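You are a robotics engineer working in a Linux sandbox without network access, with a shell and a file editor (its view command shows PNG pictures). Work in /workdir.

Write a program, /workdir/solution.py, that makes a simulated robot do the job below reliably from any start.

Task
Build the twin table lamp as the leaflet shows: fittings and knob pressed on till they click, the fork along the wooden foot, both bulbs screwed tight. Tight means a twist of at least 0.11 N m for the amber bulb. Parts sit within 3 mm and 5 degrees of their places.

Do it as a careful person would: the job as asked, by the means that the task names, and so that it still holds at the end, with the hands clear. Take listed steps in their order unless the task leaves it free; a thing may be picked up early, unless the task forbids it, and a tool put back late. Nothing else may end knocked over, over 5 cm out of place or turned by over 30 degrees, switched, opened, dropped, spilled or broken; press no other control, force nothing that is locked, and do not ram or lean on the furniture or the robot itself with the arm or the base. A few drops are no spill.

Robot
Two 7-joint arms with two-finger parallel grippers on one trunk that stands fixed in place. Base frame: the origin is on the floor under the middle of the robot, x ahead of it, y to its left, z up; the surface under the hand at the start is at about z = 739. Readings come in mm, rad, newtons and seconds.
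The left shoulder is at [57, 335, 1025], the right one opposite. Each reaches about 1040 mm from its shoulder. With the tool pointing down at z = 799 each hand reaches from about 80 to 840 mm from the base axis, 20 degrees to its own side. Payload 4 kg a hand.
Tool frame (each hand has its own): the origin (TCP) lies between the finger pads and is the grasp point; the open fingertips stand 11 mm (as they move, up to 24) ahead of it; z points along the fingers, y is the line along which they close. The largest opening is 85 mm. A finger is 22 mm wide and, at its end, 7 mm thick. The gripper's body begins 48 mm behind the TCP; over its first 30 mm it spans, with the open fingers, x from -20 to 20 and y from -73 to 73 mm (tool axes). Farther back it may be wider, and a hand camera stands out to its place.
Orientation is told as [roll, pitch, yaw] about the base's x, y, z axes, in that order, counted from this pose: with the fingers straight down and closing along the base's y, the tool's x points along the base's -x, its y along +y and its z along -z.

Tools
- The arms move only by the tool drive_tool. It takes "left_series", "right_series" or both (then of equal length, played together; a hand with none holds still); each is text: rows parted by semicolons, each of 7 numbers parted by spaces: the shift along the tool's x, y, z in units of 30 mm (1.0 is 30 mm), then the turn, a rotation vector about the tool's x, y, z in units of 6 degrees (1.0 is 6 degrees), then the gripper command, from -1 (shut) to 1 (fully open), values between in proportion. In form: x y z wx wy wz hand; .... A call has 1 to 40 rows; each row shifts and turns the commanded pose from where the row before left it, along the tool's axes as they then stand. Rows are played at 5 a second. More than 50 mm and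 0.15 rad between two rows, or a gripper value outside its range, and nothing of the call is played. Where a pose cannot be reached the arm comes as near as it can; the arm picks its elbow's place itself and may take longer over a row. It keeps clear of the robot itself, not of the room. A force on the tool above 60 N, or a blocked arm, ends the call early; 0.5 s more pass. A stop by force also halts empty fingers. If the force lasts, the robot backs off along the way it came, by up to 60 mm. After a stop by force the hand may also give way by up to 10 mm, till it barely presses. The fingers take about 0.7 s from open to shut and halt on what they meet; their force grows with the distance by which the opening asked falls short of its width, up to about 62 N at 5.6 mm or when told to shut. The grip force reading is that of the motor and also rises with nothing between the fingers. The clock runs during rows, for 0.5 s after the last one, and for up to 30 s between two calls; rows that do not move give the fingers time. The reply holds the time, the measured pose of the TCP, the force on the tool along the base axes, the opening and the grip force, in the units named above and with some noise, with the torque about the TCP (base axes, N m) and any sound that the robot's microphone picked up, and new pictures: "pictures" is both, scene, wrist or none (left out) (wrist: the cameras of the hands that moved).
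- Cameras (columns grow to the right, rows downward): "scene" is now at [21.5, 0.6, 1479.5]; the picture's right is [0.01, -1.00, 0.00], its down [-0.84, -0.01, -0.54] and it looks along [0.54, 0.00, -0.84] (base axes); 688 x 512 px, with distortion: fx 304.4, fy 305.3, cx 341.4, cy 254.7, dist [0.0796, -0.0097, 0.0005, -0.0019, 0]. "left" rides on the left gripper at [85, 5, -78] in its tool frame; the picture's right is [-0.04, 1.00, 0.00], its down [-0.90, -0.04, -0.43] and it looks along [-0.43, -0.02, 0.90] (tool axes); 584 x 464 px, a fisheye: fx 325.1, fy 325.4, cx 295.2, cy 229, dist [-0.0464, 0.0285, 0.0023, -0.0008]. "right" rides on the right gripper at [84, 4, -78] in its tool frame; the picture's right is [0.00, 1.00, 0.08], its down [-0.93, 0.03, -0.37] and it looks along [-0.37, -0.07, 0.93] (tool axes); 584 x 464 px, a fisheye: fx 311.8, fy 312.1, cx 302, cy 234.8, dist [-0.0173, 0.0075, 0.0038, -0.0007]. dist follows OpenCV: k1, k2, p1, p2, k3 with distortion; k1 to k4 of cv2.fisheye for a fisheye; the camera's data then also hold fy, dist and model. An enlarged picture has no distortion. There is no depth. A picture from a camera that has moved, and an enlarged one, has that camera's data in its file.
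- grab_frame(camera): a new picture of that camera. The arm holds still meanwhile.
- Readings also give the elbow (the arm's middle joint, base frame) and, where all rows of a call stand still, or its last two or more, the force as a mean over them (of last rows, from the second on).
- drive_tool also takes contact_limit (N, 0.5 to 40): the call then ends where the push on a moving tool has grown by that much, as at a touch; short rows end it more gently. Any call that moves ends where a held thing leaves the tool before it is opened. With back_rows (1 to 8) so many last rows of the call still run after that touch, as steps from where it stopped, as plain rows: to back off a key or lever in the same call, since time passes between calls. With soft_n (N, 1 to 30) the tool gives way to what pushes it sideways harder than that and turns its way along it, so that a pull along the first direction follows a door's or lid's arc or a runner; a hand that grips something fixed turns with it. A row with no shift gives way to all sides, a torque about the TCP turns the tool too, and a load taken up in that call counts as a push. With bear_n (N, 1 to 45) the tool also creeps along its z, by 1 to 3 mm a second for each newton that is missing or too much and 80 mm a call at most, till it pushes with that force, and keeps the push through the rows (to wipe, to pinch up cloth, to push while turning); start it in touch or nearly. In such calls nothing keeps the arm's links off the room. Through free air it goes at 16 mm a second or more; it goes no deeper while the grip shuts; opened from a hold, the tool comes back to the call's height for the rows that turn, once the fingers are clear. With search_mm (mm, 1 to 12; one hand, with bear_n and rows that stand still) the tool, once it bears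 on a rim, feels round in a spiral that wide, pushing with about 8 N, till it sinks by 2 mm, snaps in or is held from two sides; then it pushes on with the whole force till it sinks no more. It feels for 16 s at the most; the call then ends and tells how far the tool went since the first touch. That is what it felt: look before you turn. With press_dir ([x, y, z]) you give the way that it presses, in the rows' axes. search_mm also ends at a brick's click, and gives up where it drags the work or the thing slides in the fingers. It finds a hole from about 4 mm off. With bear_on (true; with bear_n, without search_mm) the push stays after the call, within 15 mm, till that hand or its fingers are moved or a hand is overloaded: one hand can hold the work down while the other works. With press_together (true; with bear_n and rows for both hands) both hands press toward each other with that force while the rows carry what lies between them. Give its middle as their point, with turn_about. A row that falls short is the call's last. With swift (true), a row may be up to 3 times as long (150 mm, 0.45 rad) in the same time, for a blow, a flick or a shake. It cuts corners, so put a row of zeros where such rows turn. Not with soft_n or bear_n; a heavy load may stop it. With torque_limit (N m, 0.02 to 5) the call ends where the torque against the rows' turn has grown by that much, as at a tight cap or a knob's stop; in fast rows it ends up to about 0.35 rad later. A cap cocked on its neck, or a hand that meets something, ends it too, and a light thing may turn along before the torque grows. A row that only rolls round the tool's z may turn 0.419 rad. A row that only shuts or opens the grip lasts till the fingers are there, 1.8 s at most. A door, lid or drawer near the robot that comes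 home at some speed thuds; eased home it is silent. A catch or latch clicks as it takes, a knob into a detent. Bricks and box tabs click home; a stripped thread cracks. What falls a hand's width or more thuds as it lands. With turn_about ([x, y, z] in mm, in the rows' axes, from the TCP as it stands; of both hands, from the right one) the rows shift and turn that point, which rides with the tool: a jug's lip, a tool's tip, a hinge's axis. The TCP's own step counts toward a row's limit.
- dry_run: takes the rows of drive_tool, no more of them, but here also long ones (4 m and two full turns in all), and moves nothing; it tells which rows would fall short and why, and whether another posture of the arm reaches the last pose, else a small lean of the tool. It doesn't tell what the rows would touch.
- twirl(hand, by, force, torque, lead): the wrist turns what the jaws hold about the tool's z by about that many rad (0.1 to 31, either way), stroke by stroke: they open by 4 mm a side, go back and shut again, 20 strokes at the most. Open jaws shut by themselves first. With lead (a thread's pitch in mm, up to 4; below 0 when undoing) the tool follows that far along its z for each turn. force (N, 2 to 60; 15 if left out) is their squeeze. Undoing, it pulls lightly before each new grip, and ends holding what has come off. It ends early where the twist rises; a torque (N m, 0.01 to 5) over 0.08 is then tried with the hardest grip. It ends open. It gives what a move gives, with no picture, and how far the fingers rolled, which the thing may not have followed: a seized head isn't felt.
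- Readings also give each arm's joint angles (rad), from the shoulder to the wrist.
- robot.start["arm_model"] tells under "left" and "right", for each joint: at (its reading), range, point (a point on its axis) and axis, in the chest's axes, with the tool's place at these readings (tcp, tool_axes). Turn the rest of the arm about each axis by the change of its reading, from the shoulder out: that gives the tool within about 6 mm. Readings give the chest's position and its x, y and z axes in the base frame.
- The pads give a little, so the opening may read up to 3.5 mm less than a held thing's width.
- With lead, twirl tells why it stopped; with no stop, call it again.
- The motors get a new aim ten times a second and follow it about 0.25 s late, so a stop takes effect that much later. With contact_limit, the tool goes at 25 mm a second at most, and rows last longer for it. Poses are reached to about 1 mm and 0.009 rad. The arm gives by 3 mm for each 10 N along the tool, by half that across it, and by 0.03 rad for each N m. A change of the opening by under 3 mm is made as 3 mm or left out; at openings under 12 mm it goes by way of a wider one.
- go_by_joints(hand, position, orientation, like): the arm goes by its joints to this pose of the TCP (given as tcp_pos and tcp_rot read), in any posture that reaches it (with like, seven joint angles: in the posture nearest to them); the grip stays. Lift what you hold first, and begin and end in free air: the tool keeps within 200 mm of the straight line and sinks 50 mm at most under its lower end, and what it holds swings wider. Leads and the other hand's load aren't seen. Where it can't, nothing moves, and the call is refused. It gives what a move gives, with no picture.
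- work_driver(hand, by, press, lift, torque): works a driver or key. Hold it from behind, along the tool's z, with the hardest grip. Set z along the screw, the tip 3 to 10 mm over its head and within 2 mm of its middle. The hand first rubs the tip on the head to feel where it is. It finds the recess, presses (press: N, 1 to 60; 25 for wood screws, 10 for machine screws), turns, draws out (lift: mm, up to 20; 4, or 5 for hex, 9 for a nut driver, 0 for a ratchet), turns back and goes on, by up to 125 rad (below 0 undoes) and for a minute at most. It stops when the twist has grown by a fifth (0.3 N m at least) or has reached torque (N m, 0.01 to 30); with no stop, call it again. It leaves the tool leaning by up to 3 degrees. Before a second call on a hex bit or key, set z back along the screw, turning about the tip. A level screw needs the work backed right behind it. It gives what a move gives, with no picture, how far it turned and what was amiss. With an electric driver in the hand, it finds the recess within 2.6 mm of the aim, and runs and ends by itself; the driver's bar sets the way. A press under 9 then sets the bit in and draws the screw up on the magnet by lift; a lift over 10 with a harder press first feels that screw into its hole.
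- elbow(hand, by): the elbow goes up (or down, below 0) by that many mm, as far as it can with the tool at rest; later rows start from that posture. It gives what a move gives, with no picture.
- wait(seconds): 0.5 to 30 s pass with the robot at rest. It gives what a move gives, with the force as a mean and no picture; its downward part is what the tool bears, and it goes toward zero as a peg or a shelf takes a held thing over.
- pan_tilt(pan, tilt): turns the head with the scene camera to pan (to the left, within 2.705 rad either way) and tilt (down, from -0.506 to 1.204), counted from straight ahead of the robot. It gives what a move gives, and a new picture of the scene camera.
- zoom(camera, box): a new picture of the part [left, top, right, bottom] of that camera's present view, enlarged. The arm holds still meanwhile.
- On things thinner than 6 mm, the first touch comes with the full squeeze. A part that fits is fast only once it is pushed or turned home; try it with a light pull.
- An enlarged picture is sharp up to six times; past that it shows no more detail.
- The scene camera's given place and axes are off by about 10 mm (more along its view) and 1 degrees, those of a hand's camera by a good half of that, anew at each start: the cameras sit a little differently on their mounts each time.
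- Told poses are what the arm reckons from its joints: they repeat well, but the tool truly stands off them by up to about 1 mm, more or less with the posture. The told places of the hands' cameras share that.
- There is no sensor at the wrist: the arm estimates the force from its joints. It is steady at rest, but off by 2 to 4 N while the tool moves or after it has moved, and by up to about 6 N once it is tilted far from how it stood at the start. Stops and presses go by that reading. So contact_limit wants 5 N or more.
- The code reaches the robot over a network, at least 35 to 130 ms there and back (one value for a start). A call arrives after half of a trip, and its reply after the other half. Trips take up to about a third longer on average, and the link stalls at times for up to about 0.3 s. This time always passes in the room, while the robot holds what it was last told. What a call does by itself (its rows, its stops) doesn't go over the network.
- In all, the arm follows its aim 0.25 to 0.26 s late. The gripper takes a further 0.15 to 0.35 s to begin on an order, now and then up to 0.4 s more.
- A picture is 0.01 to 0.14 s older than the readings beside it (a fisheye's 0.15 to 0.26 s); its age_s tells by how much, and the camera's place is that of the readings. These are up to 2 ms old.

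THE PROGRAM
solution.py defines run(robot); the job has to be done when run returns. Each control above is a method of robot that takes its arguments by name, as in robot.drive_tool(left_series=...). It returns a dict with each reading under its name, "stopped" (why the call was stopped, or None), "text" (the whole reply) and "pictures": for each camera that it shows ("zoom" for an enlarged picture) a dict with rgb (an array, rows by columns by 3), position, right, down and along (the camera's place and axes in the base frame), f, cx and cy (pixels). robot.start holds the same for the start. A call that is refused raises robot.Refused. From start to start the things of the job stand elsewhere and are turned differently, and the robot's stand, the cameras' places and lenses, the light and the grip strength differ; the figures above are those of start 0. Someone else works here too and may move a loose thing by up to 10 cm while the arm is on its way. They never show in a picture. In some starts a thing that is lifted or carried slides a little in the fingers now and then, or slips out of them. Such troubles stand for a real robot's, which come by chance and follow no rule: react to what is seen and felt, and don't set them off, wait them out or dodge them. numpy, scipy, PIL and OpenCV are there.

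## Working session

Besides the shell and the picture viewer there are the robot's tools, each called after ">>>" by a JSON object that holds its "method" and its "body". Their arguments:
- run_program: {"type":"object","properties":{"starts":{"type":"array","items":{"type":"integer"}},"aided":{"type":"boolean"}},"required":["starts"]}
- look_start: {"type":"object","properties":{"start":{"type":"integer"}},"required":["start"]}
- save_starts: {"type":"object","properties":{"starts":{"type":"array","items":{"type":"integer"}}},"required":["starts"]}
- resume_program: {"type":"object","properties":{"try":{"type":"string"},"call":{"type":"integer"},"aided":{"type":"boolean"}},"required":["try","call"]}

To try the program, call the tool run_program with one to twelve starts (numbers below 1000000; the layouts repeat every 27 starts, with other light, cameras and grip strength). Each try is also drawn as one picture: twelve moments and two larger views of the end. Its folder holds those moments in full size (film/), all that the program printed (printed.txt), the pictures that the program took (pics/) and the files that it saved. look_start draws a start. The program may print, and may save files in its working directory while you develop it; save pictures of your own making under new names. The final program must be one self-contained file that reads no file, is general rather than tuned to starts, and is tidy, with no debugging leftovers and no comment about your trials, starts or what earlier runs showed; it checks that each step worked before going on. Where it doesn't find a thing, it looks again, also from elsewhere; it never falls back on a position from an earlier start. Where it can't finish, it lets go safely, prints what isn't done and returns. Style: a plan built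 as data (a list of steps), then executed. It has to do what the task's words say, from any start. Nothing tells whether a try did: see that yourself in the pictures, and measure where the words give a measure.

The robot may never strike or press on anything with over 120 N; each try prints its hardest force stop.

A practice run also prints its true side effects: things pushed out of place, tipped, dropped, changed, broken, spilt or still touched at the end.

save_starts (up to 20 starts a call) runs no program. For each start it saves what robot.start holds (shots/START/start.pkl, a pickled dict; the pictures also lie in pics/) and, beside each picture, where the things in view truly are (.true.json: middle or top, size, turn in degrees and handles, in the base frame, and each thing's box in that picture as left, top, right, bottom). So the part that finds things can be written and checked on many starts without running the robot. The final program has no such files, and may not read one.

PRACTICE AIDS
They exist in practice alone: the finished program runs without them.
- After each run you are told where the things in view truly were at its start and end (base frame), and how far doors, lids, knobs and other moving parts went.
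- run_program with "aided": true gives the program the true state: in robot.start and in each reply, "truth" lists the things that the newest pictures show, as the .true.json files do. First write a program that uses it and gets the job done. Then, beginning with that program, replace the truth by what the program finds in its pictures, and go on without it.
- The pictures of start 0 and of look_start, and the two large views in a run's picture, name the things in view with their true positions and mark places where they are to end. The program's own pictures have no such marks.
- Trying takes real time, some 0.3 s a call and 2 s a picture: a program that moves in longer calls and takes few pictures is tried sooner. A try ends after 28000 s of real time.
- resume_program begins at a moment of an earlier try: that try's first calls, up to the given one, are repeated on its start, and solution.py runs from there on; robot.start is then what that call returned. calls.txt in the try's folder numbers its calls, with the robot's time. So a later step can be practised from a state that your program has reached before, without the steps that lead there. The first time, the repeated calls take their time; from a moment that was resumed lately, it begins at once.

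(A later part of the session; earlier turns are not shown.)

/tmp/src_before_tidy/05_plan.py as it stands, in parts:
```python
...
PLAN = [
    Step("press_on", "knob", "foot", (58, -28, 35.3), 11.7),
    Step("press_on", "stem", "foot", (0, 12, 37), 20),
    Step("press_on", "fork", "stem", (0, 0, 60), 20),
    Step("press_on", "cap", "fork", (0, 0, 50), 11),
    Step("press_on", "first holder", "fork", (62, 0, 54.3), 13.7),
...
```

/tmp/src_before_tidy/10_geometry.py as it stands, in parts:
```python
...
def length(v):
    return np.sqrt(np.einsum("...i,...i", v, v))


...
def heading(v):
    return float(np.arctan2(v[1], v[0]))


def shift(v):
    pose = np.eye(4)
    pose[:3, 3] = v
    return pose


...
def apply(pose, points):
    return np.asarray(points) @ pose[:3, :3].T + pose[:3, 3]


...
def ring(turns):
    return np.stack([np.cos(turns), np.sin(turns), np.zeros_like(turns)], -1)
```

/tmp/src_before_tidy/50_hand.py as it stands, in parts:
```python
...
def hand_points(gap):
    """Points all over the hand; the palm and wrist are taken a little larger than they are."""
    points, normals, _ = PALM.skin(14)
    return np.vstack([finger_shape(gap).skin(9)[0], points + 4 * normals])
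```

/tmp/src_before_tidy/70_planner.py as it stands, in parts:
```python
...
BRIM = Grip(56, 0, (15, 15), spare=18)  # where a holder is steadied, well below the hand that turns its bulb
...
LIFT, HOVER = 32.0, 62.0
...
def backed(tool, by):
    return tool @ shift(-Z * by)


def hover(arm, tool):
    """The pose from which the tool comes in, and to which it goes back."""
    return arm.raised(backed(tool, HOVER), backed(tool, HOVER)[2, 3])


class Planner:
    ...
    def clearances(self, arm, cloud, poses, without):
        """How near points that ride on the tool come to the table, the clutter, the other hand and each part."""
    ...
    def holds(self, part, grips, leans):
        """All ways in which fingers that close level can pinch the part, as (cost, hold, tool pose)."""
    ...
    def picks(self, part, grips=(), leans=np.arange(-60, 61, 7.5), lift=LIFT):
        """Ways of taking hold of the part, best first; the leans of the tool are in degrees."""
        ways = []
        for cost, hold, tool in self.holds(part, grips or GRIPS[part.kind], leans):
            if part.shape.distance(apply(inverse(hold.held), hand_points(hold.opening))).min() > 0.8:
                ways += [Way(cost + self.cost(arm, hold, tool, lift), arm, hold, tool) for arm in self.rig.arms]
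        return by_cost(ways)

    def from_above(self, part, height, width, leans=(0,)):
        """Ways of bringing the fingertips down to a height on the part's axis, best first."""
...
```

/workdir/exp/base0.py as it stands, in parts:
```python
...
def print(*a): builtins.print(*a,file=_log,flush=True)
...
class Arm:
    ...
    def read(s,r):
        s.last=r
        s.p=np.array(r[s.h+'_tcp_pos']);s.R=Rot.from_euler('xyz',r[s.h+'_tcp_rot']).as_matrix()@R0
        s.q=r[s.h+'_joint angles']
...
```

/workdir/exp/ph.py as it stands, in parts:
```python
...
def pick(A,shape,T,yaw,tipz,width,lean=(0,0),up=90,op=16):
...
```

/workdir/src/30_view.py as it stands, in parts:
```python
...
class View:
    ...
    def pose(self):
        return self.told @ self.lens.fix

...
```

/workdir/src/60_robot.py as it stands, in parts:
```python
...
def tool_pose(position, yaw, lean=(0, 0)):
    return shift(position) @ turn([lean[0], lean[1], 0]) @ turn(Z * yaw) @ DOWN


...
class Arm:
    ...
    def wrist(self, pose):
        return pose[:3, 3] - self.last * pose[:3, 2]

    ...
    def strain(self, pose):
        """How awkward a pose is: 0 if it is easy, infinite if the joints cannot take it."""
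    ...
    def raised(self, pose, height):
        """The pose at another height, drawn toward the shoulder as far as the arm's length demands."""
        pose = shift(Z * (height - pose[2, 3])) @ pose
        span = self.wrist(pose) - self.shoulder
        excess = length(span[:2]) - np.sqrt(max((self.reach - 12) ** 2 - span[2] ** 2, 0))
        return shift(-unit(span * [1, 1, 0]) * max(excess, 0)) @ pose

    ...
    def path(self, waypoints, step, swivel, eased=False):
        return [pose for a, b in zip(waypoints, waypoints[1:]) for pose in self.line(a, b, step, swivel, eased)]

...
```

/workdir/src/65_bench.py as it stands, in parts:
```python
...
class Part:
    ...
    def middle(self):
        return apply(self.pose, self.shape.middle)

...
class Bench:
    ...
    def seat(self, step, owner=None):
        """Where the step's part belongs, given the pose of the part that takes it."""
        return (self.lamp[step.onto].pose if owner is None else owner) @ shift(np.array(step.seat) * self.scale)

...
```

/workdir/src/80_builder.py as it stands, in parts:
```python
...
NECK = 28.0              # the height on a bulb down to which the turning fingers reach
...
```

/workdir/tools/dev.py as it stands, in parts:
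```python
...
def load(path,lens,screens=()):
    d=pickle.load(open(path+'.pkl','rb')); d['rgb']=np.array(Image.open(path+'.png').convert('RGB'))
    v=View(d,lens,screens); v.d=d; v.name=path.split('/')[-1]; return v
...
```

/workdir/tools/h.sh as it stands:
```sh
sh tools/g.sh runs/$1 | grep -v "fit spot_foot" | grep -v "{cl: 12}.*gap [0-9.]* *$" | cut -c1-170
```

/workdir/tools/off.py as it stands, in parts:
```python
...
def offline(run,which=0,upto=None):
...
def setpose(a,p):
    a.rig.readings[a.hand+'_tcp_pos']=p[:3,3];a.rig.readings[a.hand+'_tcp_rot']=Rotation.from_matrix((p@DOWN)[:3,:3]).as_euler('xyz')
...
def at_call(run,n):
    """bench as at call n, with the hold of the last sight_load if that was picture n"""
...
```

```bash
cd /workdir && cat tools/g.sh; cat tools/off.py; cat tools/dev.py; cat tools/ov.py; cat exp/sim.py; cat exp/dbg.py; cat tools/build.sh
```

```text
sh tools/f.sh $1 | sed "s/'hand': //;s/, 'force': 10//;s/, 'lead': 2.8//;s/the twist at the wrist rose to the torque asked for/TW/g;s/'contact_limit'/cl/;s/, 'stopped: TW'//;s/stopped in row //"
# offline bench / planner from a run's pickles (exec after dev.py)
import glob
class FakeRobot:
    class Refused(Exception): pass
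    def __init__(s,n): s.start=pickle.load(open(f'/workdir/shots/{n%27 if n%27<12 else 0}/start.pkl','rb'))
    def pan_tilt(s,**k): return {'text':'','pictures':s.start['pictures']}
    def dry_run(s,**k): return {'text':'every row is in reach'}
def offline(run,which=0,upto=None):
    rig=Rig(FakeRobot(int(run.split('start')[1])))
    b=pickle.load(open(sorted(glob.glob(run+'/bench*.pkl'))[which],'rb'))
    B=Bench(b['lamp']['foot'][1],b['scale']);B.table=b['table']
    B.lamp={k:Part(kind,B.shapes[kind],p) for k,(kind,p) in b['lamp'].items()}
    B.loose=[Part(kind,B.shapes[kind],p) for kind,p in b['loose']]
    B.corner=np.array([200,-700,B.table+2.5]);B.heights=b['heights']*5.
    free=(np.arange(64)+0.5)*5>B.heights[...,None]
    B.clutter=(ndimage.distance_transform_edt(free).astype(np.float32)-0.5)*5
    for a in rig.arms: setpose(a,a.parking)
    return rig,B,Planner(rig,B)
def setpose(a,p):
    a.rig.readings[a.hand+'_tcp_pos']=p[:3,3];a.rig.readings[a.hand+'_tcp_rot']=Rotation.from_matrix((p@DOWN)[:3,:3]).as_euler('xyz')
def tool_at(run,n): return pickle.load(open(f'{run}/v{n:03d}.pkl','rb'))['tool']
def at_call(run,n):
    """bench as at call n, with the hold of the last sight_load if that was picture n"""
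    k=sum(int(f[-7:-4])<=n for f in glob.glob(run+'/bench*.pkl'))-1
    rig,B,P=offline(run,k);V=[pickle.load(open(f,'rb')) for f in sorted(glob.glob(run+'/v*.pkl')) if int(f[-7:-4])<=n]
    d=[v for v in V if v['camera']=='scene'][-1];B.lamp={k:Part(kind,B.shapes[kind],p) for k,(kind,p) in d['lamp'].items()}
    F=[f for f in pickle.load(open(run+'/fits.pkl','rb'))[1] if f[2] and f[2][-1]<=n]
    for f in F:
        if f[0]=='sight': B.loose=[p for p in B.loose if p.kind!=f[1] or length((p.pose-f[4])[:3,3])>15]
    a=rig.arms[V[-1]['camera']=='right'];setpose(a,V[-1]['tool']);a.lens.fix=V[-1]['fix']
    a.told_mount=inverse(V[-1]['tool'])@told_pose(V[-1]) if 0 else a.told_mount
    f=[f for f in F if f[0]=='sight_load'][-1]
    if f[2][-1]==n: a.hold=Hold(Part(f[1],B.shapes[f[1]],f[4]),inverse(a.pose)@f[4],V[-1]['gap'])
    b=Builder.__new__(Builder);b.rig,b.bench,b.planner=rig,B,P
    return b,a
import glob,pickle,sys,os,time
import numpy as np
from PIL import Image
np.set_printoptions(precision=2,suppress=True,linewidth=200)
for f in sorted(glob.glob('/workdir/src/*.py')): exec(compile(open(f).read(),f,'exec'))
def load(path,lens,screens=()):
    d=pickle.load(open(path+'.pkl','rb')); d['rgb']=np.array(Image.open(path+'.png').convert('RGB'))
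    v=View(d,lens,screens); v.d=d; v.name=path.split('/')[-1]; return v
def overlay(v,items,k=1,crop=None):
    im=cv2.resize(v.rgb,None,fx=k,fy=k,interpolation=cv2.INTER_CUBIC)
    for i,(s,T) in enumerate(items):
        p=seen_outline(s,T,v,items[:i]+items[i+1:])[0]
        for u in (v.project(p)+.5)*k-.5: cv2.circle(im,(int(u[0]*16),int(u[1]*16)),14,(255,0,255),-1,cv2.LINE_AA,4)
    return im
def mont(ims,cols,size=None,out='/tmp/m.png'):
    if size: ims=[cv2.resize(i,None,fx=size/max(i.shape[:2]),fy=size/max(i.shape[:2]),interpolation=cv2.INTER_AREA) for i in ims]
    h=max(i.shape[0] for i in ims);w=max(i.shape[1] for i in ims)
    W=np.zeros((h*((len(ims)+cols-1)//cols),w*cols,3),np.uint8)
    for k,i in enumerate(ims): W[k//cols*h:k//cols*h+i.shape[0],k%cols*w:k%cols*w+i.shape[1]]=i
    Image.fromarray(W).save(out)
def rect(v,o,ax,ay,xr,yr,k,step=5):
    xs=np.arange(xr[0],xr[1],1/k);ys=np.arange(yr[1],yr[0],-1/k)
    P=o+xs[None,:,None]*np.array(ax)+ys[:,None,None]*np.array(ay)
    im=sample(v.rgb,v.project(P)).copy(); im=(255*(im/255.)**.6).astype(np.uint8); g=im.copy()
    for x in range(int(np.ceil(xr[0]/step))*step,int(xr[1]),step):
        u=int(round((x-xr[0])*k));cv2.line(g,(u,0),(u,9999),(0,0,255),1)
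        if x%(2*step)==0: [cv2.putText(q,str(x),(u-8,12),0,.4,(255,0,0),1) for q in (im,g)]
    for y in range(int(np.ceil(yr[0]/step))*step,int(yr[1]),step):
        u=int(round((yr[1]-y)*k));cv2.line(g,(0,u),(9999,u),(0,0,255),1)
        if y%(2*step)==0: [cv2.putText(q,str(y),(0,u+4),0,.4,(255,0,0),1) for q in (im,g)]
    return cv2.addWeighted(im,.7,g,.3,0)
if os.path.exists('/tmp/m.png'): os.remove('/tmp/m.png')
def survey_data(k,run='013'):
    d=f'/workdir/runs/{run}_start{k}';L={'left':Lens(),'right':Lens()};V=[]
    for f in sorted(glob.glob(d+'/v*.pkl')):
        p=pickle.load(open(f,'rb'));V.append(load(f[:-4],L[p['camera']],[(finger_shape(round(p['gap'])),p['tool'])]))
    T=pickle.load(open(d+'/truth.pkl','rb')) if os.path.exists(d+'/truth.pkl') else None
    return V,L,T
KIND={'wooden lamp foot':'foot','drilled pipe shade':'shade','black dimmer knob':'knob','white stem pipe':'stem','grey pipe fork':'fork','red end cap':'cap','black lamp holder':'holder','amber bulb':'bulb'}
STARTS=[0,1,2,3,31,5,6,7,8,9,10,11]
def calibrated(k):
    V,L,T=survey_data(k);foot,s,L['left'].fix,L['right'].fix=pickle.load(open('/workdir/exp/cal.pkl','rb'))[k]
    return V,T,foot,s
def tinted(k):
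    V,T,foot,s=calibrated(k)
    G=grid(spaced(280,760,15),spaced(-450,450,15),[foot[2,3]])
    for L in {v.lens for v in V}:
        L.table_tint=np.median(np.vstack([sample(v.tint,v.project(G[in_sight(G,v,[])])) for v in V if v.lens is L]),0)
    return V,T,foot,{n:v.scaled(s) for n,v in SHAPES.items()}
# overlay of logged fits: ov.py RUN N N ...
exec(open('/workdir/tools/dev.py').read())
ims=[]
for a in sys.argv[1:]:
    if not a.isdigit(): run=a;scale,F=pickle.load(open(run+'/fits.pkl','rb'));continue
    n=int(a);who,kind,vs,g,pose,m=[f for f in F if f[2] and f[2][-1]==n][-1]
    L=Lens();v=load(f'{run}/v{n:03d}',L);L.fix=v.d['fix'];v.screens=[(finger_shape(round(v.d['gap'])),v.d['tool'])]
    im=overlay(v,[(SHAPES[kind].scaled(scale),pose)] if kind in SHAPES else []);cv2.putText(im,f'{run[-2:]} {n} {who} {m:.2f}',(5,20),0,.6,(255,255,0),2);ims.append(im)
mont(ims,min(len(ims),3),584 if len(ims)<3 else 500)
# offline planning simulator: perfect execution and sight
exec(open('/workdir/tools/dev.py').read());exec(open('/workdir/tools/off.py').read())
def drive(s,poses,**o):
    setpose(s,poses[-1])
    if o.get('bear_n',0)>30: s.rig.clicked=True
    s.rig.readings[s.hand+'_finger_gap']=s.asked_gap or getattr(s,'w',0)
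    return {'stopped':'touch' if o.get('contact_limit')==6 or o.get('contact_limit')==8 and s.asked_gap==0 and not s.hold else None}
Arm.drive=drive;Arm.untwist=Arm.unwind=lambda s:None
Arm.twirl=lambda s,by,f,t:(13.3*(t<.1),True)
Builder.sight=lambda s,a,p,g:g;Builder.sight_load=lambda s,a:0;Builder.sight_seat=lambda s,a,st,v:s.bench.seat(st);Bench.in_seat=lambda s,st,seat,v:(seat,1)
Arm.look=Builder.watch_lamp=lambda *a:None;Bench.follow_lamp=lambda *a:True
OUT=[];_take=Builder.take
def take(s,way):
    way.arm.w=way.hold.width;f=sys._getframe(1).f_code.co_name
    OUT.append({'shift_lamp':'SHIFT'+way.hold.part.kind,'take_up':'','turn_bulb':'st'}.get(f,f)+f'{way.cost:.0f}');_take(s,way)
Builder.take=take
def perturb(B,rng):
    for p in [B.lamp['foot']]+B.loose:
        for _ in range(20):
            q=shift(rng.uniform(0,50 if p.kind=='foot' else 100)*ring(np.array(rng.uniform(0,7))))@turn(Z*rng.uniform(0,7),p.middle)@p.pose
            pts=apply(q,p.shape.skin(5)[0])
            if p.kind!='fork' and B.room(pts,p).min()>12 and pts[:,0].mean()<815 and pts[:,0].min()>270: p.pose=q;break
def tumble(B,rng):
    for p in B.loose:
        for _ in range(40):
            tilt=rng.choice(table_tilts(p.kind)[p.kind!='bulb':]);q=shift(p.middle+rng.uniform(0,120)*ring(np.array(rng.uniform(0,7))))@turn(Z*rng.uniform(0,7))@turn(X*np.radians(tilt))@shift(-p.shape.middle)
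            q=B.at_rest(p,q);pts=apply(q,p.shape.skin(5)[0])
            if B.room(pts,p).min()>5 and pts[:,0].mean()<800 and pts[:,0].min()>270: p.pose=q;break
for arg in sys.argv[1:]:
    k,seed=map(int,arg.split(':'));t0=time.time()
    rig,B,P=offline(f'runs/013_start{k}');b=Builder.__new__(Builder);b.rig,b.bench,b.planner=rig,B,P;OUT.clear()
    if seed: (perturb if seed>0 else tumble)(B,np.random.default_rng(abs(seed)*100+k))
    f=B.lamp['foot'];OUT.append(str([*f.middle[:2].round().astype(int).tolist(),round(np.degrees(heading(f.pose[:3,0])))]))
    for st in PLAN:
        rig.clicked=False;b.tight=False;OUT.append('|'+st.kind[:2]+''.join(f'@{p.tilt:.0f}' for p in B.loose if seed<0 and p.kind==st.kind))
        try: getattr(b,st.action)(st)
        except Trouble as t: OUT.append(f'TROUBLE {t} '+str([p.middle.round()[:2] for p in B.loose if p.kind==st.kind]))
        else: continue
        p=[p for p in B.loose if p.kind==st.kind]
        for a in rig.arms: a.hold=None;setpose(a,a.parking)
        if st.name not in B.lamp: B.loose.remove(p[0]);p[0].pose=B.seat(st);B.lamp[st.name]=p[0]
    print(arg,*OUT,f'{time.time()-t0:.0f}s',flush=True)


# ================================================================ DEBUG (not part of the final file)
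import pickle, sys, time, traceback
from PIL import Image
np.set_printoptions(precision=1,suppress=True,linewidth=200)
_log=open('log.txt','w')
def log(*a): print(re.sub(r' +',' ',' '.join(map(str,a))).replace('[ ','['),file=_log,flush=True)
_call=Rig.call
_n=[0]
def call(self,name,**kw):
    _n[0]+=1
    r=_call(self,name,**kw)
    h='left' if 'left_series' in kw or kw.get('hand')=='left' or kw.get('camera')=='left' else 'right'
    extra=[l for l in r['text'].split('\n') if not re.match(r'(left_|right_|chest|stopped in|head pan|time:|.*times; it has|(left|right) joints allow)',l)]
    o={k:v for k,v in kw.items() if 'series' not in k and k!='press_dir'}
    A=self.arms[h=='right']
    if name=='zoom':
        p=r['pictures']['zoom'];Image.fromarray(p['rgb']).save(f'v{_n[0]:03d}.png',compress_level=1)
        pickle.dump(dict({k:v for k,v in p.items() if k!='rgb'},camera=kw['camera'],tool=A.pose,gap=A.gap,fix=A.lens.fix,tint=A.lens.table_tint,**(dict(head=(self.lens.fix,self.lens.table_tint),arms=[(a.pose,a.gap) for a in self.arms],lamp={k:(p.kind,p.pose) for k,p in _B[-1].lamp.items()},scale=_B[-1].scale) if kw['camera']=='scene' else {})),open(f'v{_n[0]:03d}.pkl','wb'))
    elif name!='dry_run': log(f' #{_n[0]}',name.replace('drive_tool',''),h[0],o or '','t',r['time'],np.array(r[h+'_tcp_pos']),'F',np.array(r[h+'_ft_force']),'gap',r[h+'_finger_gap'],'J',np.array(r[h+'_joint angles']),(r['stopped'] or '').split('; the comm')[0].replace('the force on the tool changed by as much as was asked','TOUCH'),extra or '')
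    else: log(f' #{_n[0]}',name,h[0],r['text'][:200].replace('\n',' '))
    return r
Rig.call=call
_pic=Arm.picture
def picture(self,rays):
    v=_pic(self,rays);v.n=_n[0];return v
Arm.picture=picture
_lk=Rig.look
def lk(self,*a):
    v=_lk(self,*a);v.n=_n[0];return v
Rig.look=lk
_locate=locate;_fits=[];_B=[]
def locate(shape,guesses,views,moves,screens=(),span=6.0,plane=(X,Y)):
    pose,merit=_locate(shape,guesses,views,moves,screens,span,plane)
    f=sys._getframe(1);who=f.f_code.co_name
    if who in('locate','in_seat'): who=f.f_back.f_code.co_name
    if who=='fit_foot': who=f.f_back.f_back.f_code.co_name
    if who!='apparent_pose':
        kind=([k for b in _B for k,s in b.shapes.items() if s is shape]+['?'])[0];g=guesses[0] if len(guesses)<8 else guesses[len(guesses)//(6 if who=='sight_load' and len(guesses)>20 else 2)]
        d=pose[:3,3]-g[:3,3];rv=np.degrees(rotation_vector(pose@inverse(g)))
        if who=='sight_load': R=f.f_locals['tool'][:3,:3];d=d@R;rv=rv@R
        log('fit',who,kind,[v.n for v in views][:2],'d',d,'rot',rv,f'm {merit:.2f}')
        _fits.append((who,kind,[v.n for v in views],g,pose,merit));pickle.dump((_B[-1].scale,_fits),open('fits.pkl','wb'))
    return pose,merit
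_init=Bench.__init__
def init(self,*a): _init(self,*a);_B.append(self);log('bench',self.lamp['foot'].pose[:3,3],round(self.scale,3))
Bench.__init__=init
_find=Volume.find
def find(self,kind,shape,screens):
    p,m=_find(self,kind,shape,screens)
    log('found',kind,*([] if p is None else [apply(p,shape.middle),round(np.degrees(angle(p[:3,2],Z)))]),f'{m:.2f}');return p,m
Volume.find=find
_mc=Bench.map_clutter
def mc(self,vol):
    _mc(self,vol);pickle.dump(dict(views=[v.n for v in vol.views],fix=[(v.lens.fix,v.lens.table_tint) for v in vol.views],scale=self.scale,table=self.table,heights=(self.clutter<0).sum(2).astype(np.uint8),lamp={k:(p.kind,p.pose) for k,p in self.lamp.items()},loose=[(p.kind,p.pose) for p in self.loose]),open(f'bench{_n[0]:03d}.pkl','wb'))
Bench.map_clutter=mc
_tr=Planner.transfer
def tr(self,picks,*a):
    w=_tr(self,picks,*a)
    log('way',len(picks),*([w.arm.hand,f'cost {w.cost:.1f} width {w.hold.width:.0f} lean',*(round(np.degrees(angle(t[:3,2],-Z))*np.sign(t[2,0]+1e-9)) for t in (w.pick,w.place)),w.pick[:3,3],w.place[:3,3]] if w else [None]));return w
Planner.transfer=tr
_co=Builder.carry_out
def co(self,step):
    log('STEP',step.action,step.name,'call',_n[0],'cpu',round(time.process_time()));return _co(self,step)
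Builder.carry_out=co
_ltg=Builder.left_to_go
def ltg(arm,seat):
    d=(arm.pose@arm.hold.held)[:3,3]-seat[:3,3]
    if getattr(ltg,'n',0)!=_n[0]: log('togo',d[2].round(1),'side',(d*[1,1,0])@arm.pose[:3,:2])
    ltg.n=_n[0];return _ltg(arm,seat)
Builder.left_to_go=staticmethod(ltg)
def _ti(self,*a): Exception.__init__(self,*a);log('TROUBLE',*a)
Trouble.__init__=_ti
_run=run
def run(robot):
    try: _run(robot)
    except Exception: log('CRASH',traceback.format_exc());raise
    import resource
    log('END cpu',round(time.process_time()),'rss',resource.getrusage(0).ru_maxrss//1000)
cd /workdir; cat src/*.py > solution.py; for f in "$@"; do cat exp/$f.py >> solution.py; done; python3 -c "import ast;ast.parse(open('/workdir/solution.py').read())"
```

```bash
cd /workdir && cat runs/040_start15/printed.txt | head -20; sh tools/h.sh 040_start15 | grep -n -B40 -A25 "out of reach" | cut -c1-170 | head -110
```

```text
second bulb: the right arm stopped short: out of reach
first shade: the shade is not where it was
The lamp is built.
158-fit sight holder [332] d [-0.3 -0.1 -0.1] rot [0. -0. 0.] m 0.81
159- #333 r {cl: 8} t 602.4 [579.5 20.1 913.7] F [1.1 -2.8 2.5] gap 71.3 
160-fit sight holder [336] d [-0.6 0.8 0. ] rot [0. 0. -0.] m 0.72
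161- #338 l {cl: 8} t 614.1 [575.2 31.6 980.2] F [0.1 -0.1 2.6] gap 52.4 
162- #340 twirl l {'left', 'by': 21.0, 'torque': 0.06} t 684.6 [575.9 30.9 975.9] F [-0.5 0.9 1.4] gap 49.3 TW ['fingers rolled: 12.566', 'strokes: 7']
163- #341 twirl l {'left', 'by': 1.5, 'force': 25, 'torque': 0.3} t 697.6 [576.2 30.8 976.1] F [0.1 1.8 2.6] gap 50.4 TW ['fingers rolled: 0.192', 'strokes: 2']
164- #342 twirl l {'left', 'by': 1.5, 'force': 25, 'torque': 0.3} t 710.2 [576.3 30.8 976.5] F [0.1 1.4 1.4] gap 50.4 TW ['fingers rolled: 0.0', 'strokes: 2']
165-fit follow ? [350] d [-0.4 0.6 0. ] rot [0. 0. -0.] m 0.72
166-fit follow ? [350] d [0.6 0.2 0. ] rot [0. 0. 0.1] m 0.77
167-STEP screw_in second bulb call 350 cpu 95
168-fit sight foot [362] d [-0.1 -0.8 -0. ] rot [-0. -0. 0.] m 0.82
169-fit sight foot [364] d [-0.4 -0.1 0.1] rot [-0. -0. 0.] m 0.72
170- #365 r {cl: 8} t 766.5 [575.9 90.7 810.9] F [0.4 2.5 1.1] gap 38.1 
171- #368 r {cl: 25} t 770.6 [576.9 89.4 810.4] F [-0.5 1.5 -8.8] gap 26.4 
172- #369 r {cl: 25} t 774.9 [530.6 79.9 818.4] F [0.7 1.7 -8.7] gap 26.4 
173- #370 r {cl: 25} t 776.5 [531.3 79.1 809.8] F [0.6 2.5 -7.3] gap 26.4 
174-fit follow ? [376] d [-1.1 0.5 0. ] rot [0. 0. -0.5] m 0.71
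175-fit follow ? [376] d [0.8 0.2 0. ] rot [0. 0. -0.6] m 0.78
176-fit sight foot [388] d [-0.7 -0.8 0.1] rot [0. 0. -0.] m 0.82
177-fit sight foot [390] d [0.2 0.1 0. ] rot [0. 0. -0.] m 0.72
178- #391 r {cl: 8} t 826.1 [531.4 78.5 809.6] F [-0.1 0.6 2.1] gap 38.1 
179- #393 r {cl: 25} t 829.2 [532.1 77.3 810.3] F [0.8 0.4 -6.7] gap 26.4 
180- #394 r {cl: 25} t 833.4 [530.5 125.9 817.5] F [1.2 1.7 -7.4] gap 26.4 
181- #395 r {cl: 25} t 835.0 [531.6 124.1 809.6] F [0.5 1.7 -8.1] gap 26.4 
182-fit follow ? [401] d [-0.3 0.3 0. ] rot [0. 0. 0.1] m 0.72
183-fit follow ? [401] d [0.7 0. 0. ] rot [0. 0. 0.1] m 0.76
184-fit sight foot [413] d [0. -0.8 -0. ] rot [0. 0. -0.] m 0.79
185-fit sight foot [415] d [-0.2 0.1 0.1] rot [0. -0. -0.] m 0.73
186- #416 r {cl: 8} t 883.6 [531.4 124.9 810.1] F [0.3 2.5 1.8] gap 38.1 
187- #418 r {cl: 25} t 886.8 [531.6 124.3 811.2] F [1.9 -1.6 -8.5] gap 26.4 
188- #419 r {cl: 25} t 890.8 [518. 81.4 818.8] F [0.9 0.7 -6.9] gap 26.4 
189- #420 r {cl: 25} t 892.3 [519.2 81.2 809.9] F [-0.2 2.8 -5.7] gap 26.4 
190-fit follow ? [426] d [-1. 0.2 0. ] rot [0. 0. -0.1] m 0.72
191-fit follow ? [426] d [0.8 0.1 0. ] rot [0. 0. -0.1] m 0.76
192-fit sight foot [438] d [-0.6 -0.6 0.1] rot [-0. 0. 0.1] m 0.82
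193-fit sight foot [440] d [-0.8 -0.4 -0.1] rot [-0. 0. -0.1] m 0.70
194- #441 r {cl: 8} t 940.5 [518.4 80.8 810.3] F [1.1 0. 2.7] gap 38.1 
195- #443 r {cl: 25} t 943.7 [519. 79.6 810.9] F [1.2 0.3 -7.3] gap 26.4 
196- #444 r {cl: 25} t 947.7 [505. 45.9 822. ] F [1.5 9.1 -0.2] gap 24.9 
197- #445 r {cl: 25} t 949.7 [504.8 45.2 822. ] F [-3.6 12.9 18.9] gap 24.9 
198:TROUBLE the right arm stopped short: out of reach
199-fit fit foot [500, 506] d [-1.2 -4.3 0. ] rot [0. 0. 0.1] m 0.67
200-fit follow ? [500, 506] d [0.4 0.3 0. ] rot [0. 0. -0.] m 0.69
201-fit update bulb [502, 494] d [0. -0. -0.3] rot [2.9 -1.9 -0. ] m 0.03
202-way 204 left cost 3.9 width 34 lean 30 -41 [687.8 26.7 778.1] [530.5 105.3 972.3]
203-fit sight bulb [519] d [-0.1 0.3 -0. ] rot [-0. -0. 1.7] m 0.75
204-fit sight bulb [521] d [-0.1 0.2 -0. ] rot [-0. 0. 0.1] m 0.72
205- #522 l {cl: 8} t 1104.9 [688. 26.5 778. ] F [-1.8 1.4 3.1] gap 46.4 
206-fit sight_load bulb [525] d [-0.5 -0.2 -0.3] rot [-0. 0.2 -0. ] m 0.54
207-fit sight_load bulb [525] d [-0.5 -0.1 0.9] rot [0.1 4.2 0. ] m 0.80
208-fit sight_load bulb [530] d [-0.3 -0.5 -0.6] rot [0. -0.3 -0. ] m 0.66
209-fit sight_seat holder [531] d [-0.1 -0.4 0. ] rot [0. 0. 0.] m 0.82
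210-fit sight_load bulb [533] d [-0.1 0.4 -0.5] rot [0. -0.3 0. ] m 0.68
211-fit sight_seat holder [531, 534] d [0. -0.3 0.4] rot [0. 0. 0.] m 0.82
212-togo 19.5 side [-0.1 0.4]
213- #536 l {cl: 6} t 1123.5 [532.5 108.6 978.9] F [2.9 2.6 4.1] gap 33.7 8 (left hand): TOUCH 
214-togo 7.4 side [0.7 0.7]
215-fit leave_in_seat bulb [540] d [-1.5 -2.5 4.9] rot [1.1 -0.1 -0. ] m 0.85
216-fit sight holder [558] d [0.2 -0.1 0. ] rot [0. -0. 0.] m 0.79
217-fit sight holder [560] d [0.1 -0. 0.2] rot [0. -0. 0.] m 0.83
218- #561 l {cl: 8} t 1163.6 [530.5 106.7 912.8] F [4.7 0.8 3.5] gap 71.3 
219-fit sight holder [564] d [0.2 -0.8 0. ] rot [0. 0. 0.] m 0.77
220- #566 r {cl: 8} t 1176.0 [526.3 95.9 979.4] F [2.5 -0.9 2.1] gap 51.9 
221- #568 twirl r {'right', 'by': 21.0, 'torque': 0.06} t 1246.2 [526.8 96.9 975.5] F [-0.3 -1.3 3.4] gap 50.4 TW ['fingers rolled: 12.619', 'strokes: 7']
222- #569 twirl r {'right', 'by': 1.5, 'force': 25, 'torque': 0.3} t 1259.4 [526.6 96.9 976. ] F [0. -0.1 -0.2] gap 50.4 TW ['fingers rolled: 0.192', 'strokes: 2']
223- #570 twirl r {'right', 'by': 1.5, 'force': 25, 'torque': 0.3} t 1272.3 [526.5 96.6 976.4] F [-0.2 -1.3 0.9] gap 50.4 TW ['fingers rolled: 0.017', 'strokes: 2']
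```

```bash
cd /workdir && awk '/STEP screw_in second/,/fit update bulb/' runs/040_start15/log.txt | grep -E "dry_run|#44[0-9]|#45[0-5]|TROUBLE" | cut -c1-260 | head -50
```

```text
 #352 dry_run l every row is in reach
 #353 dry_run l every row is in reach
 #354 dry_run r every row is in reach
 #378 dry_run l every row is in reach
 #379 dry_run l every row is in reach
 #380 dry_run r every row is in reach
 #403 dry_run l every row is in reach
 #404 dry_run l every row is in reach
 #405 dry_run r every row is in reach
 #428 dry_run l every row is in reach
 #429 dry_run l every row is in reach
 #430 dry_run r every row is in reach
 #441 r {'contact_limit': 8} t 940.5 [518.4 80.8 810.3] F [1.1 0. 2.7] gap 38.1 J [1.2 0.9 0.2 1.6 0.9 0.6 -2. ] 
 #442 r t 942.3 [518.5 81.3 810.1] F [0.1 0.9 0.7] gap 26.4 J [1.2 0.9 0.2 1.6 0.9 0.6 -2. ] 
 #443 r {'contact_limit': 25} t 943.7 [519. 79.6 810.9] F [1.2 0.3 -7.3] gap 26.4 J [1.2 0.9 0.2 1.6 0.9 0.6 -2. ] 
 #444 r {'contact_limit': 25} t 947.7 [505. 45.9 822. ] F [1.5 9.1 -0.2] gap 24.9 J [1.2 0.8 0.3 1.8 1. 0.5 -2.1] 
 #445 r {'contact_limit': 25} t 949.7 [504.8 45.2 822. ] F [-3.6 12.9 18.9] gap 24.9 J [1.2 0.8 0.3 1.8 1. 0.5 -2.1] 
 #446 r t 951.7 [504.7 45.3 822. ] F [2.2 1.4 0.4] gap 38.1 J [1.2 0.8 0.3 1.8 1. 0.5 -2.1] 
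 #447 r t 954.5 [468.8 38.4 855.1] F [1.4 -0.5 -0.1] gap 38.1 J [1.3 0.7 0.3 1.8 0.9 0.6 -2.1] 
TROUBLE the right arm stopped short: out of reach
 #449 r t 957.7 [429. 47.4 902.7] F [0.9 1.5 1.1] gap 38.1 J [1.3 0.6 0.2 1.8 0.9 0.8 -2. ] 
 #450 r t 963.1 [470.7 -561.1 1018.6] F [-0.5 -0.5 2.3] gap 38.1 J [-0.5 0.4 0.1 1.4 -0. 1.3 0.5] 
 #451 l t 965.7 [440.2 320.2 1039.1] F [0.9 2.1 2.7] gap 85.1 J [-0. 0.1 -0. 1.8 0. 1.2 -0. ] 
 #453 l t 967.9 [570.6 331.5 1038.7] F [-0.5 2.9 1.2] gap 85.1 J [-0. 0.2 -0. 1.7 0. 0.8 -0. ] 
 #455 l t 970.2 [719.5 319.4 1039.8] F [-0.1 2.8 2.6] gap 85.1 J [0. 0.5 -0. 1.2 0. 0.9 -0. ] 
```

```bash
cd /workdir && ls runs/040_start15 | grep -v "^v" | head -20; ls runs/040_start15/film | head -30
```

```text
bench059.pkl
bench506.pkl
bench645.pkl
calls.txt
film
film.png
fits.pkl
log.txt
pics
printed.txt
solution.py
00_0s.png
01_33s.png
02_80s.png
03_160s.png
04_226s.png
05_316s.png
06_494s.png
07_761s.png
08_992s.png
09_1164s.png
10_1386s.png
11_1541s.png
```

```bash
cd /workdir && cat > /tmp/w.py <<'EOF'
exec(open('/workdir/tools/dev.py').read());exec(open('/workdir/tools/off.py').read())
run='runs/040_start15'
for n in (361,387,412,437):
    b,a=at_call(run,n)
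    for x in b.rig.arms: setpose(x,x.parking);x.hold=None
    B,P=b.bench,b.planner;step=PLAN[7]
    bulb=Part('bulb',B.shapes['bulb'],B.seat(step))
    turns=P.from_above(bulb,NECK*B.scale,40)
    pin=[w for w in P.picks(B.lamp[step.onto],[BRIM],(-70,70)) if w.pick[2,0]<0]
    print(n,B.lamp['foot'].middle,np.degrees(heading(B.lamp['foot'].pose[:3,0])),bulb.middle,[(p.kind,p.middle.round()) for p in B.loose])
    print('  turns',[sum(w.arm is x for w in turns) for x in b.rig.arms],'pinch',[sum(w.arm is x for w in pin) for x in b.rig.arms])
    if n==361:
      for cost,hold,tool in P.holds(B.lamp[step.onto],[BRIM],(-70,70)):
        if tool[2,0]<0:
            poses=[tool, backed(tool, LIFT), shift(Z * LIFT) @ tool]
            st=[max(x.strain(p) for p in poses+[hover(x,tool)]) for x in b.rig.arms]
            if np.isfinite(min(st)): print(round(np.degrees(heading(tool[:3,2]))),np.array(st),P.clearances(a,hand_points(hold.opening),poses,hold.part).round())
      print(list(B.lamp))
EOF
OMP_NUM_THREADS=1 python /tmp/w.py
```

```text
361 [574.86  91.21 777.45] -100.10463684972423 [596.48 147.01 951.01] [('shade', array([438., 147., 782.])), ('shade', array([742., 337., 782.])), ('bulb', array([702.,  37., 762.]))]
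  turns [20, 0] pinch [4, 0]
-100 [0.12  inf] [91. 30. 30. 30. 30. 30. 16. 30. 30. 30. 30. 30. 30.]
-85 [0.53  inf] [91. 45. 30. 88. 30. 30. 17. 30. 30. 30. 30. 30. 30.]
-70 [1.63  inf] [91. 96. 30. 88. 30. 30. 18. 30. 30. 30. 30. 30. 30.]
-55 [3.25  inf] [ 91. 110.  30.  86.  30.  30.  20.  23.  30.  30.  30.  30.  30.]
-10 [ inf 1.44] [91. 57. 30. 56. 30. 30.  3. -2. 30. 30. 18. 30. 30.]
5 [ inf 3.01] [91. 56. 30. 53. 30. 30.  5. -3. 21. 22. 18. 30. 30.]
20 [2.9  4.65] [91. 61. 30. 49. 30. 30.  3. -2. 10. 16. 19. 30. 30.]
35 [1.39  inf] [91. 76. 30. 46. 30. 30.  3. -4.  1. -2. 30. 30. 30.]
50 [0.36  inf] [ 91.  97.  30.  35.  30.  34.   5.  -2.  -3. -13.  30.  30.  30.]
65 [0.12 4.6 ] [ 91.  70.  30.  34.  30.  31.  -5.   4.  -5. -14.  30.  30.  30.]
80 [ inf 2.95] [91. 41. 30. 38. 30. 29. -5.  4. -8. -9. 30. 30. 30.]
95 [inf 1.4] [ 91.  40.  30.  43.  30.  31.  -4.   3.  -5. -14.  30.  30.  30.]
110 [ inf 0.48] [ 91.  49.  30.  45.  30.  34.   5.  -3.  -3. -13.  30.  30.  30.]
['foot', 'knob', 'stem', 'fork', 'cap', 'first holder', 'second holder', 'first bulb']
387 [530.44  80.04 777.45] -100.6634763816516 [552.47 135.74 951.01] [('shade', array([438., 147., 782.])), ('shade', array([742., 337., 782.])), ('bulb', array([702.,  37., 762.]))]
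  turns [20, 0] pinch [5, 0]
412 [530.37 125.18 777.45] -100.55093077605366 [552.39 180.93 951.01] [('shade', array([438., 147., 782.])), ('shade', array([742., 337., 782.])), ('bulb', array([702.,  37., 762.]))]
  turns [20, 0] pinch [4, 0]
437 [518.33  81.66 777.45] -100.68801301108053 [540.34 137.31 951.01] [('shade', array([438., 147., 782.])), ('shade', array([742., 337., 782.])), ('bulb', array([702.,  37., 762.]))]
  turns [20, 0] pinch [5, 0]
```

View /workdir/runs/040_start15/film/07_761s.png

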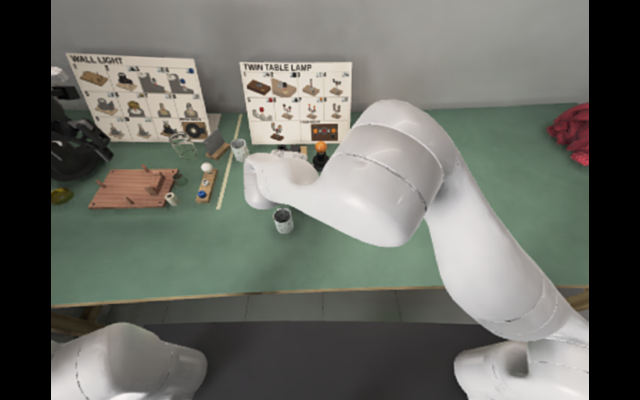

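```bash
cd /workdir && cat runs/039_start17/printed.txt; tail -32 runs/039_start17/calls.txt | cut -c1-200; ls runs/039_start17/pics | tail -14
```

```text
cap: the cap is not where it was
cap: the left arm stopped short: out of reach
cap: the left arm stopped short: out of reach
cap: the left arm stopped short: out of reach
second bulb: the right arm has no clear way
second bulb: the right arm has no clear way
second bulb: the right arm has no clear way
second bulb: the right arm has no clear way
second bulb: the right arm has no clear way
second bulb: the right arm has no clear way
second bulb: the right arm has no clear way
second bulb: the right arm has no clear way
Not done: screw_in second bulb; set_on first shade; set_on second shade; straighten fork; the hands are not clear, since the right arm has no clear way
679 1451.8 s zoom
680 1455.6 s drive_tool
681 1455.7 s zoom
682 1459.7 s drive_tool
683 1459.8 s zoom
684 1463.8 s drive_tool
685 1463.8 s zoom
686 1466.6 s drive_tool
687 1466.7 s zoom
688 1468.2 s drive_tool
689 1468.2 s zoom
690 1471.5 s drive_tool
691 1473.1 s drive_tool
692 1474.4 s drive_tool
693 1478.6 s drive_tool
694 1479.9 s drive_tool
695 1481.9 s drive_tool
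696 1484.7 s drive_tool
697 1487.4 s drive_tool
698 1487.5 s zoom
699 1490.6 s drive_tool
700 1490.7 s zoom
701 1493.8 s drive_tool
702 1493.8 s zoom
703 1496.9 s drive_tool
704 1497.0 s zoom
705 1497.7 s zoom
706 1498.5 s zoom
707 1499.2 s zoom
708 1500.0 s zoom
709 1500.7 s zoom
710 1501.5 s zoom
758_zoom.json
758_zoom.png
759_zoom.json
759_zoom.png
760_zoom.json
760_zoom.png
761_zoom.json
761_zoom.png
762_zoom.json
762_zoom.png
763_zoom.json
763_zoom.png
764_zoom.json
764_zoom.png
```

```bash
cd /workdir && for i in 745 746 747 748 749 750 751 752 753 754 755 756 757; do python3 -c "
import json,os
f='runs/039_start17/pics/${i}_zoom.json'
if os.path.exists(f):
    d=json.load(open(f));print($i,d.get('position'),d.get('along'),d.get('right'))"; done; ls runs/039_start17/pics | head; cat runs/039_start17/pics/000_right.json | head -30; cat src/50_hand.py src/10_geometry.py
```

```text
752 [25.4, -0.0, 1483.8] [0.5812, -0.0002, -0.8138] [-0.0003, -1.0, 0.0]
754 [25.4, -0.0, 1483.8] [0.5812, -0.0002, -0.8138] [-0.0003, -1.0, 0.0]
756 [25.4, -0.0, 1483.8] [0.5812, -0.0002, -0.8138] [-0.0003, -1.0, 0.0]
000_left.json
000_left.png
000_right.json
000_right.png
000_scene.json
000_scene.png
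001_scene.json
001_scene.png
009_zoom.json
009_zoom.png
{"position": [348.5, -164.2, 1146.4], "right": [0.046, 0.9986, 0.0274], "down": [0.9347, -0.0527, 0.3516], "along": [0.3525, 0.0095, -0.9357], "f": 313.7, "cx": 281.4, "cy": 231.4, "fy": 314.0, "dist": [-0.0661, 0.0243, 0.0005, -0.0016], "model": "fisheye", "age_s": 0.21}# ---------------------------------------------------------------- the hand's shape

WIDEST = 85.0


def fingertip(gap):
    """How far the fingertips stand ahead of the TCP: each finger swings on a 57.5 mm link."""
    return np.sqrt(57.5 ** 2 - (gap / 2 - 5.7) ** 2) - 33.5


def link(side, start, end, width, thickness):
    """A bar of the finger linkage between two (y, z) points of the tool frame."""
    start, end = (np.array([0, side * y, z]) for y, z in (start, end))
    return Box("black", (width, thickness, length(end - start) + thickness),
               shift((start + end) / 2) @ turn(swing(Z, end - start)), thickness / 2.01)


@lru_cache(maxsize=None)
def finger_shape(gap):
    y, z = gap / 2, fingertip(gap)
    crank = np.arcsin(36.8 / 57.5) - np.arcsin((y - 5.7) / 57.5) - 0.117
    knuckle = (30.6 + 31.7 * np.cos(crank), -83.5 + 31.7 * np.sin(crank))
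    return Shape(*(solid for side in (-1, 1) for solid in (
        Box("black", (22, 7.5, 38), shift([0, side * (y + 3.75), z - 19])),
        Box("black", (16, 8, 38), shift([0, side * (y + 10), z - 24]), 2),
        link(side, (y + 7.5, z - 44), (y + 25.5, z - 51), 20, 12),
        link(side, (y + 7.5, z - 44.5), (13.2, -77.5), 39, 12),
        link(side, (y + 25.5, z - 51), knuckle, 27, 12),
        link(side, (30.6, -83.5), knuckle, 22, 14))))


PALM = Shape(
    Box("black", (30, 46, 30), shift([0, 0, -63]), 3),
    Box("black", (40, 76, 40), shift([0, 0, -85]), 5),
    rod("black", 39, -150, -98),
    Box("black", (36, 36, 36), shift([88, 0, -94]) @ turn(Y * -0.44), 3),
    Box("black", (50, 16, 26), shift([58, 0, -113]), 3),
    Box("black", (26, 36, 44), shift([-42, 0, -101]), 3),
    Box("pale", (50, 96, 40), shift([58, 0, -153]), 5),
    rod("pale", 44, -260, -150),
    rod("pale", 65, -370, -260))


@lru_cache(maxsize=None)
def hand_points(gap):
    """Points all over the hand; the palm and wrist are taken a little larger than they are."""
    points, normals, _ = PALM.skin(14)
    return np.vstack([finger_shape(gap).skin(9)[0], points + 4 * normals])


# ---------------------------------------------------------------- geometry

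X, Y, Z = np.eye(3)
ROUND = np.radians(np.arange(0, 360, 15))


def length(v):
    return np.sqrt(np.einsum("...i,...i", v, v))


def unit(v):
    return v / np.maximum(length(v), 1e-9)[..., None]


def angle(a, b):
    return float(np.arccos(np.clip(unit(a) @ unit(b), -1, 1)))


def wrap(a, period=2 * np.pi):
    return (a + period / 2) % period - period / 2


def heading(v):
    return float(np.arctan2(v[1], v[0]))


def shift(v):
    pose = np.eye(4)
    pose[:3, 3] = v
    return pose


def turn(vector, about=(0, 0, 0)):
    """The motion that turns by a rotation vector about a point."""
    pose = np.eye(4)
    pose[:3, :3] = cv2.Rodrigues(np.asarray(vector, float))[0]
    pose[:3, 3] = about - pose[:3, :3] @ about
    return pose


def swing(a, b):
    """The rotation vector of the shortest turn that takes direction a to direction b."""
    axis = np.cross(a, b)
    if length(axis) < 1e-9:
        axis = np.cross(a, X if abs(a[0]) < 0.9 else Y)
    return unit(axis) * angle(a, b)


def rotation_vector(pose):
    return Rotation.from_matrix(pose[:3, :3]).as_rotvec()


def frame(x, y, z, origin):
    pose = np.eye(4)
    pose[:3] = np.column_stack([x, y, z, origin])
    return pose


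def apply(pose, points):
    return np.asarray(points) @ pose[:3, :3].T + pose[:3, 3]


def grid(*axes):
    return np.stack(np.meshgrid(*axes, indexing="ij"), -1).reshape(-1, len(axes))


def spaced(low, high, gap):
    """Evenly spread values from low to high, ends included, at most gap apart."""
    return np.linspace(low, high, int(np.ceil(abs(high - low) / gap)) + 1)


def between(span, gap):
    """Fractions that mark the middles of the pieces of a span, each at most gap long."""
    count = max(1, int(np.ceil(span / gap)))
    return (np.arange(count) + 0.5) / count


def ring(turns):
    return np.stack([np.cos(turns), np.sin(turns), np.zeros_like(turns)], -1)
```

View /workdir/runs/039_start17/film.png

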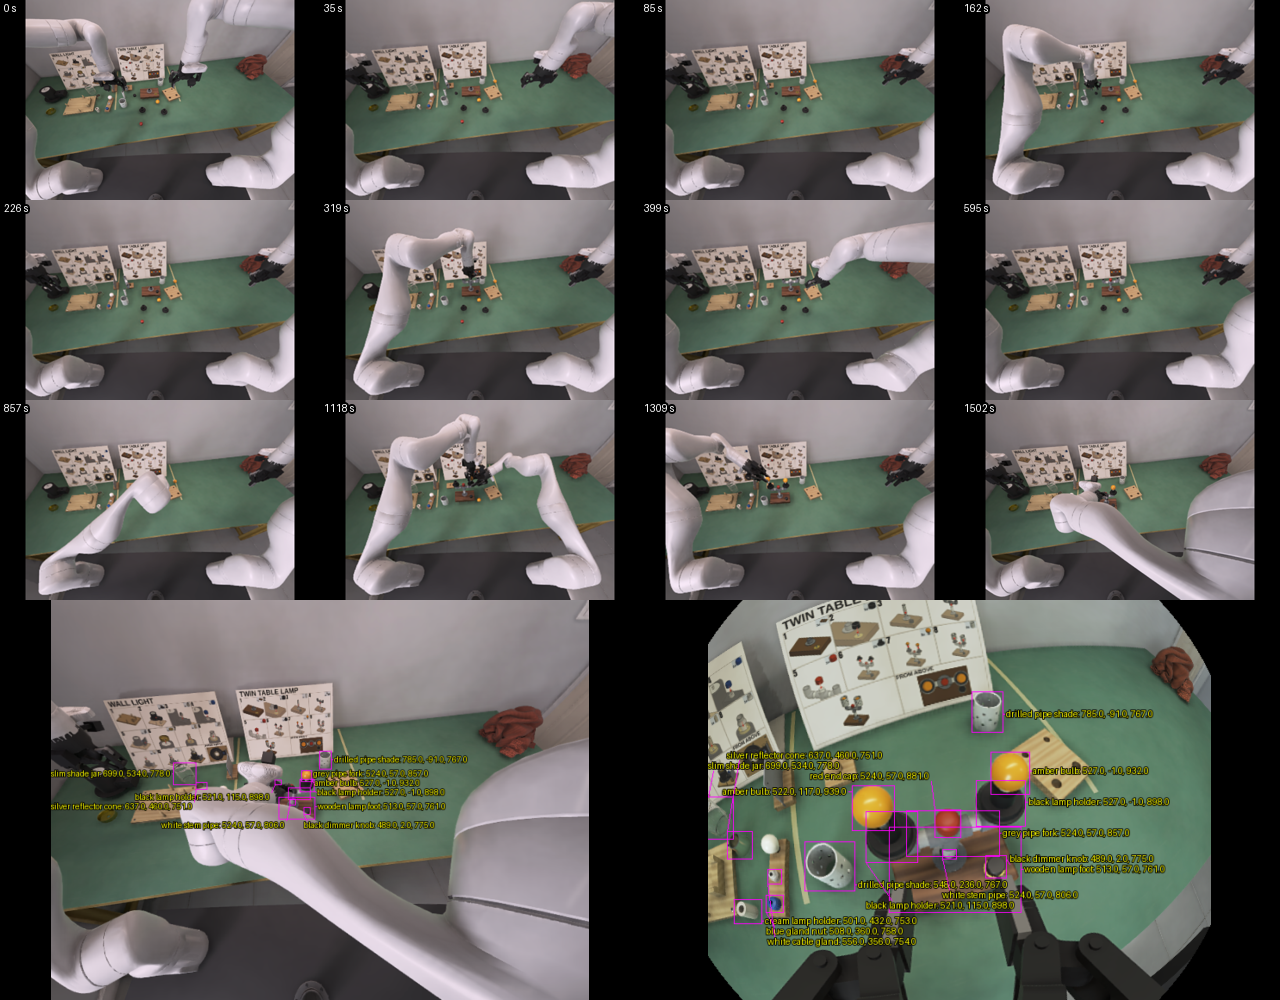

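```bash
cd /workdir && python3 - <<'EOF'
import json,glob
for f in sorted(glob.glob('runs/039_start17/pics/*_zoom.json'))[-45:]:
    d=json.load(open(f))
    if d['position'][2]<1400: print(f[-13:],d['position'],d['along'],d['right'])
    else: print(f[-13:-10],end=' ')
EOF
cat > /tmp/w.py <<'EOF'
exec(open('/workdir/tools/dev.py').read());exec(open('/workdir/tools/off.py').read())
rig,B,P=offline('runs/040_start17')
arm=rig.arms[1];middle=np.array([524,57,857.])
print([abs(length(arm.shoulder - middle) - 580) for arm in rig.arms])
bearing = heading(middle - arm.shoulder)
turned = tool_pose([0, 0, 0], bearing + np.pi, -0.4 * ring(np.array(bearing + np.pi / 2)))
p=arm.raised(shift(middle - apply(turned @ arm.mount, Z * 290)) @ turned, middle[2] + 185)
print(p,arm.wrist(p),arm.strain(p),(p@arm.mount)[:3,3],arm.reach,arm.last)
EOF
python /tmp/w.py
```

```text
654_zoom.json [596.4, -58.4, 891.7] [0.0147, 0.0368, -0.9992] [-0.0165, -0.9992, -0.037]
657_zoom.json [611.5, 247.7, 1012.4] [-0.2852, -0.9186, -0.2737] [0.9582, -0.2661, -0.1052]
658_zoom.json [611.5, 247.7, 1012.4] [-0.2851, -0.9186, -0.2737] [0.9582, -0.266, -0.1052]
660_zoom.json [623.8, 286.0, 964.4] [-0.2852, -0.9162, -0.2813] [0.9582, -0.2652, -0.1079]
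661_zoom.json [623.8, 286.0, 964.4] [-0.2853, -0.9162, -0.2813] [0.9582, -0.2653, -0.1078]
665 668_zoom.json [635.2, 332.2, 980.6] [-0.2854, -0.9176, -0.2767] [0.9582, -0.2668, -0.1034]
674 676 678 680 682 684 686 688 690 692 694 696 698_zoom.json [530.6, 127.8, 944.6] [0.4844, -0.1011, -0.869] [-0.2433, -0.9696, -0.0229]
700_zoom.json [552.1, 123.5, 924.8] [0.4831, -0.1071, -0.869] [-0.2531, -0.9672, -0.0215]
712_zoom.json [553.1, 69.9, 1138.7] [0.0243, 0.0241, -0.9994] [-0.3583, -0.9331, -0.0313]
718 720 722 724 726 728 730 732 735 737 739 741_zoom.json [498.8, 96.8, 944.1] [0.4817, -0.1155, -0.8687] [-0.2578, -0.9661, -0.0145]
743_zoom.json [522.2, 90.4, 925.2] [0.4735, -0.1111, -0.8738] [-0.2673, -0.9633, -0.0223]
752 754 756 758 759 760 761 762 763 764 [np.float64(11.569516953664788), np.float64(49.643745873001194)]
[[   0.7     0.65    0.3   492.32]
 [   0.6    -0.76    0.25    9.85]
 [   0.39   -0.     -0.92 1042.  ]
 [   0.      0.      0.      1.  ]] [ 400.33  -68.03 1327.07] 0.003594267768493387 [ 532.91   37.59 1146.02] 727.2435677794807 309.50046849722213
```

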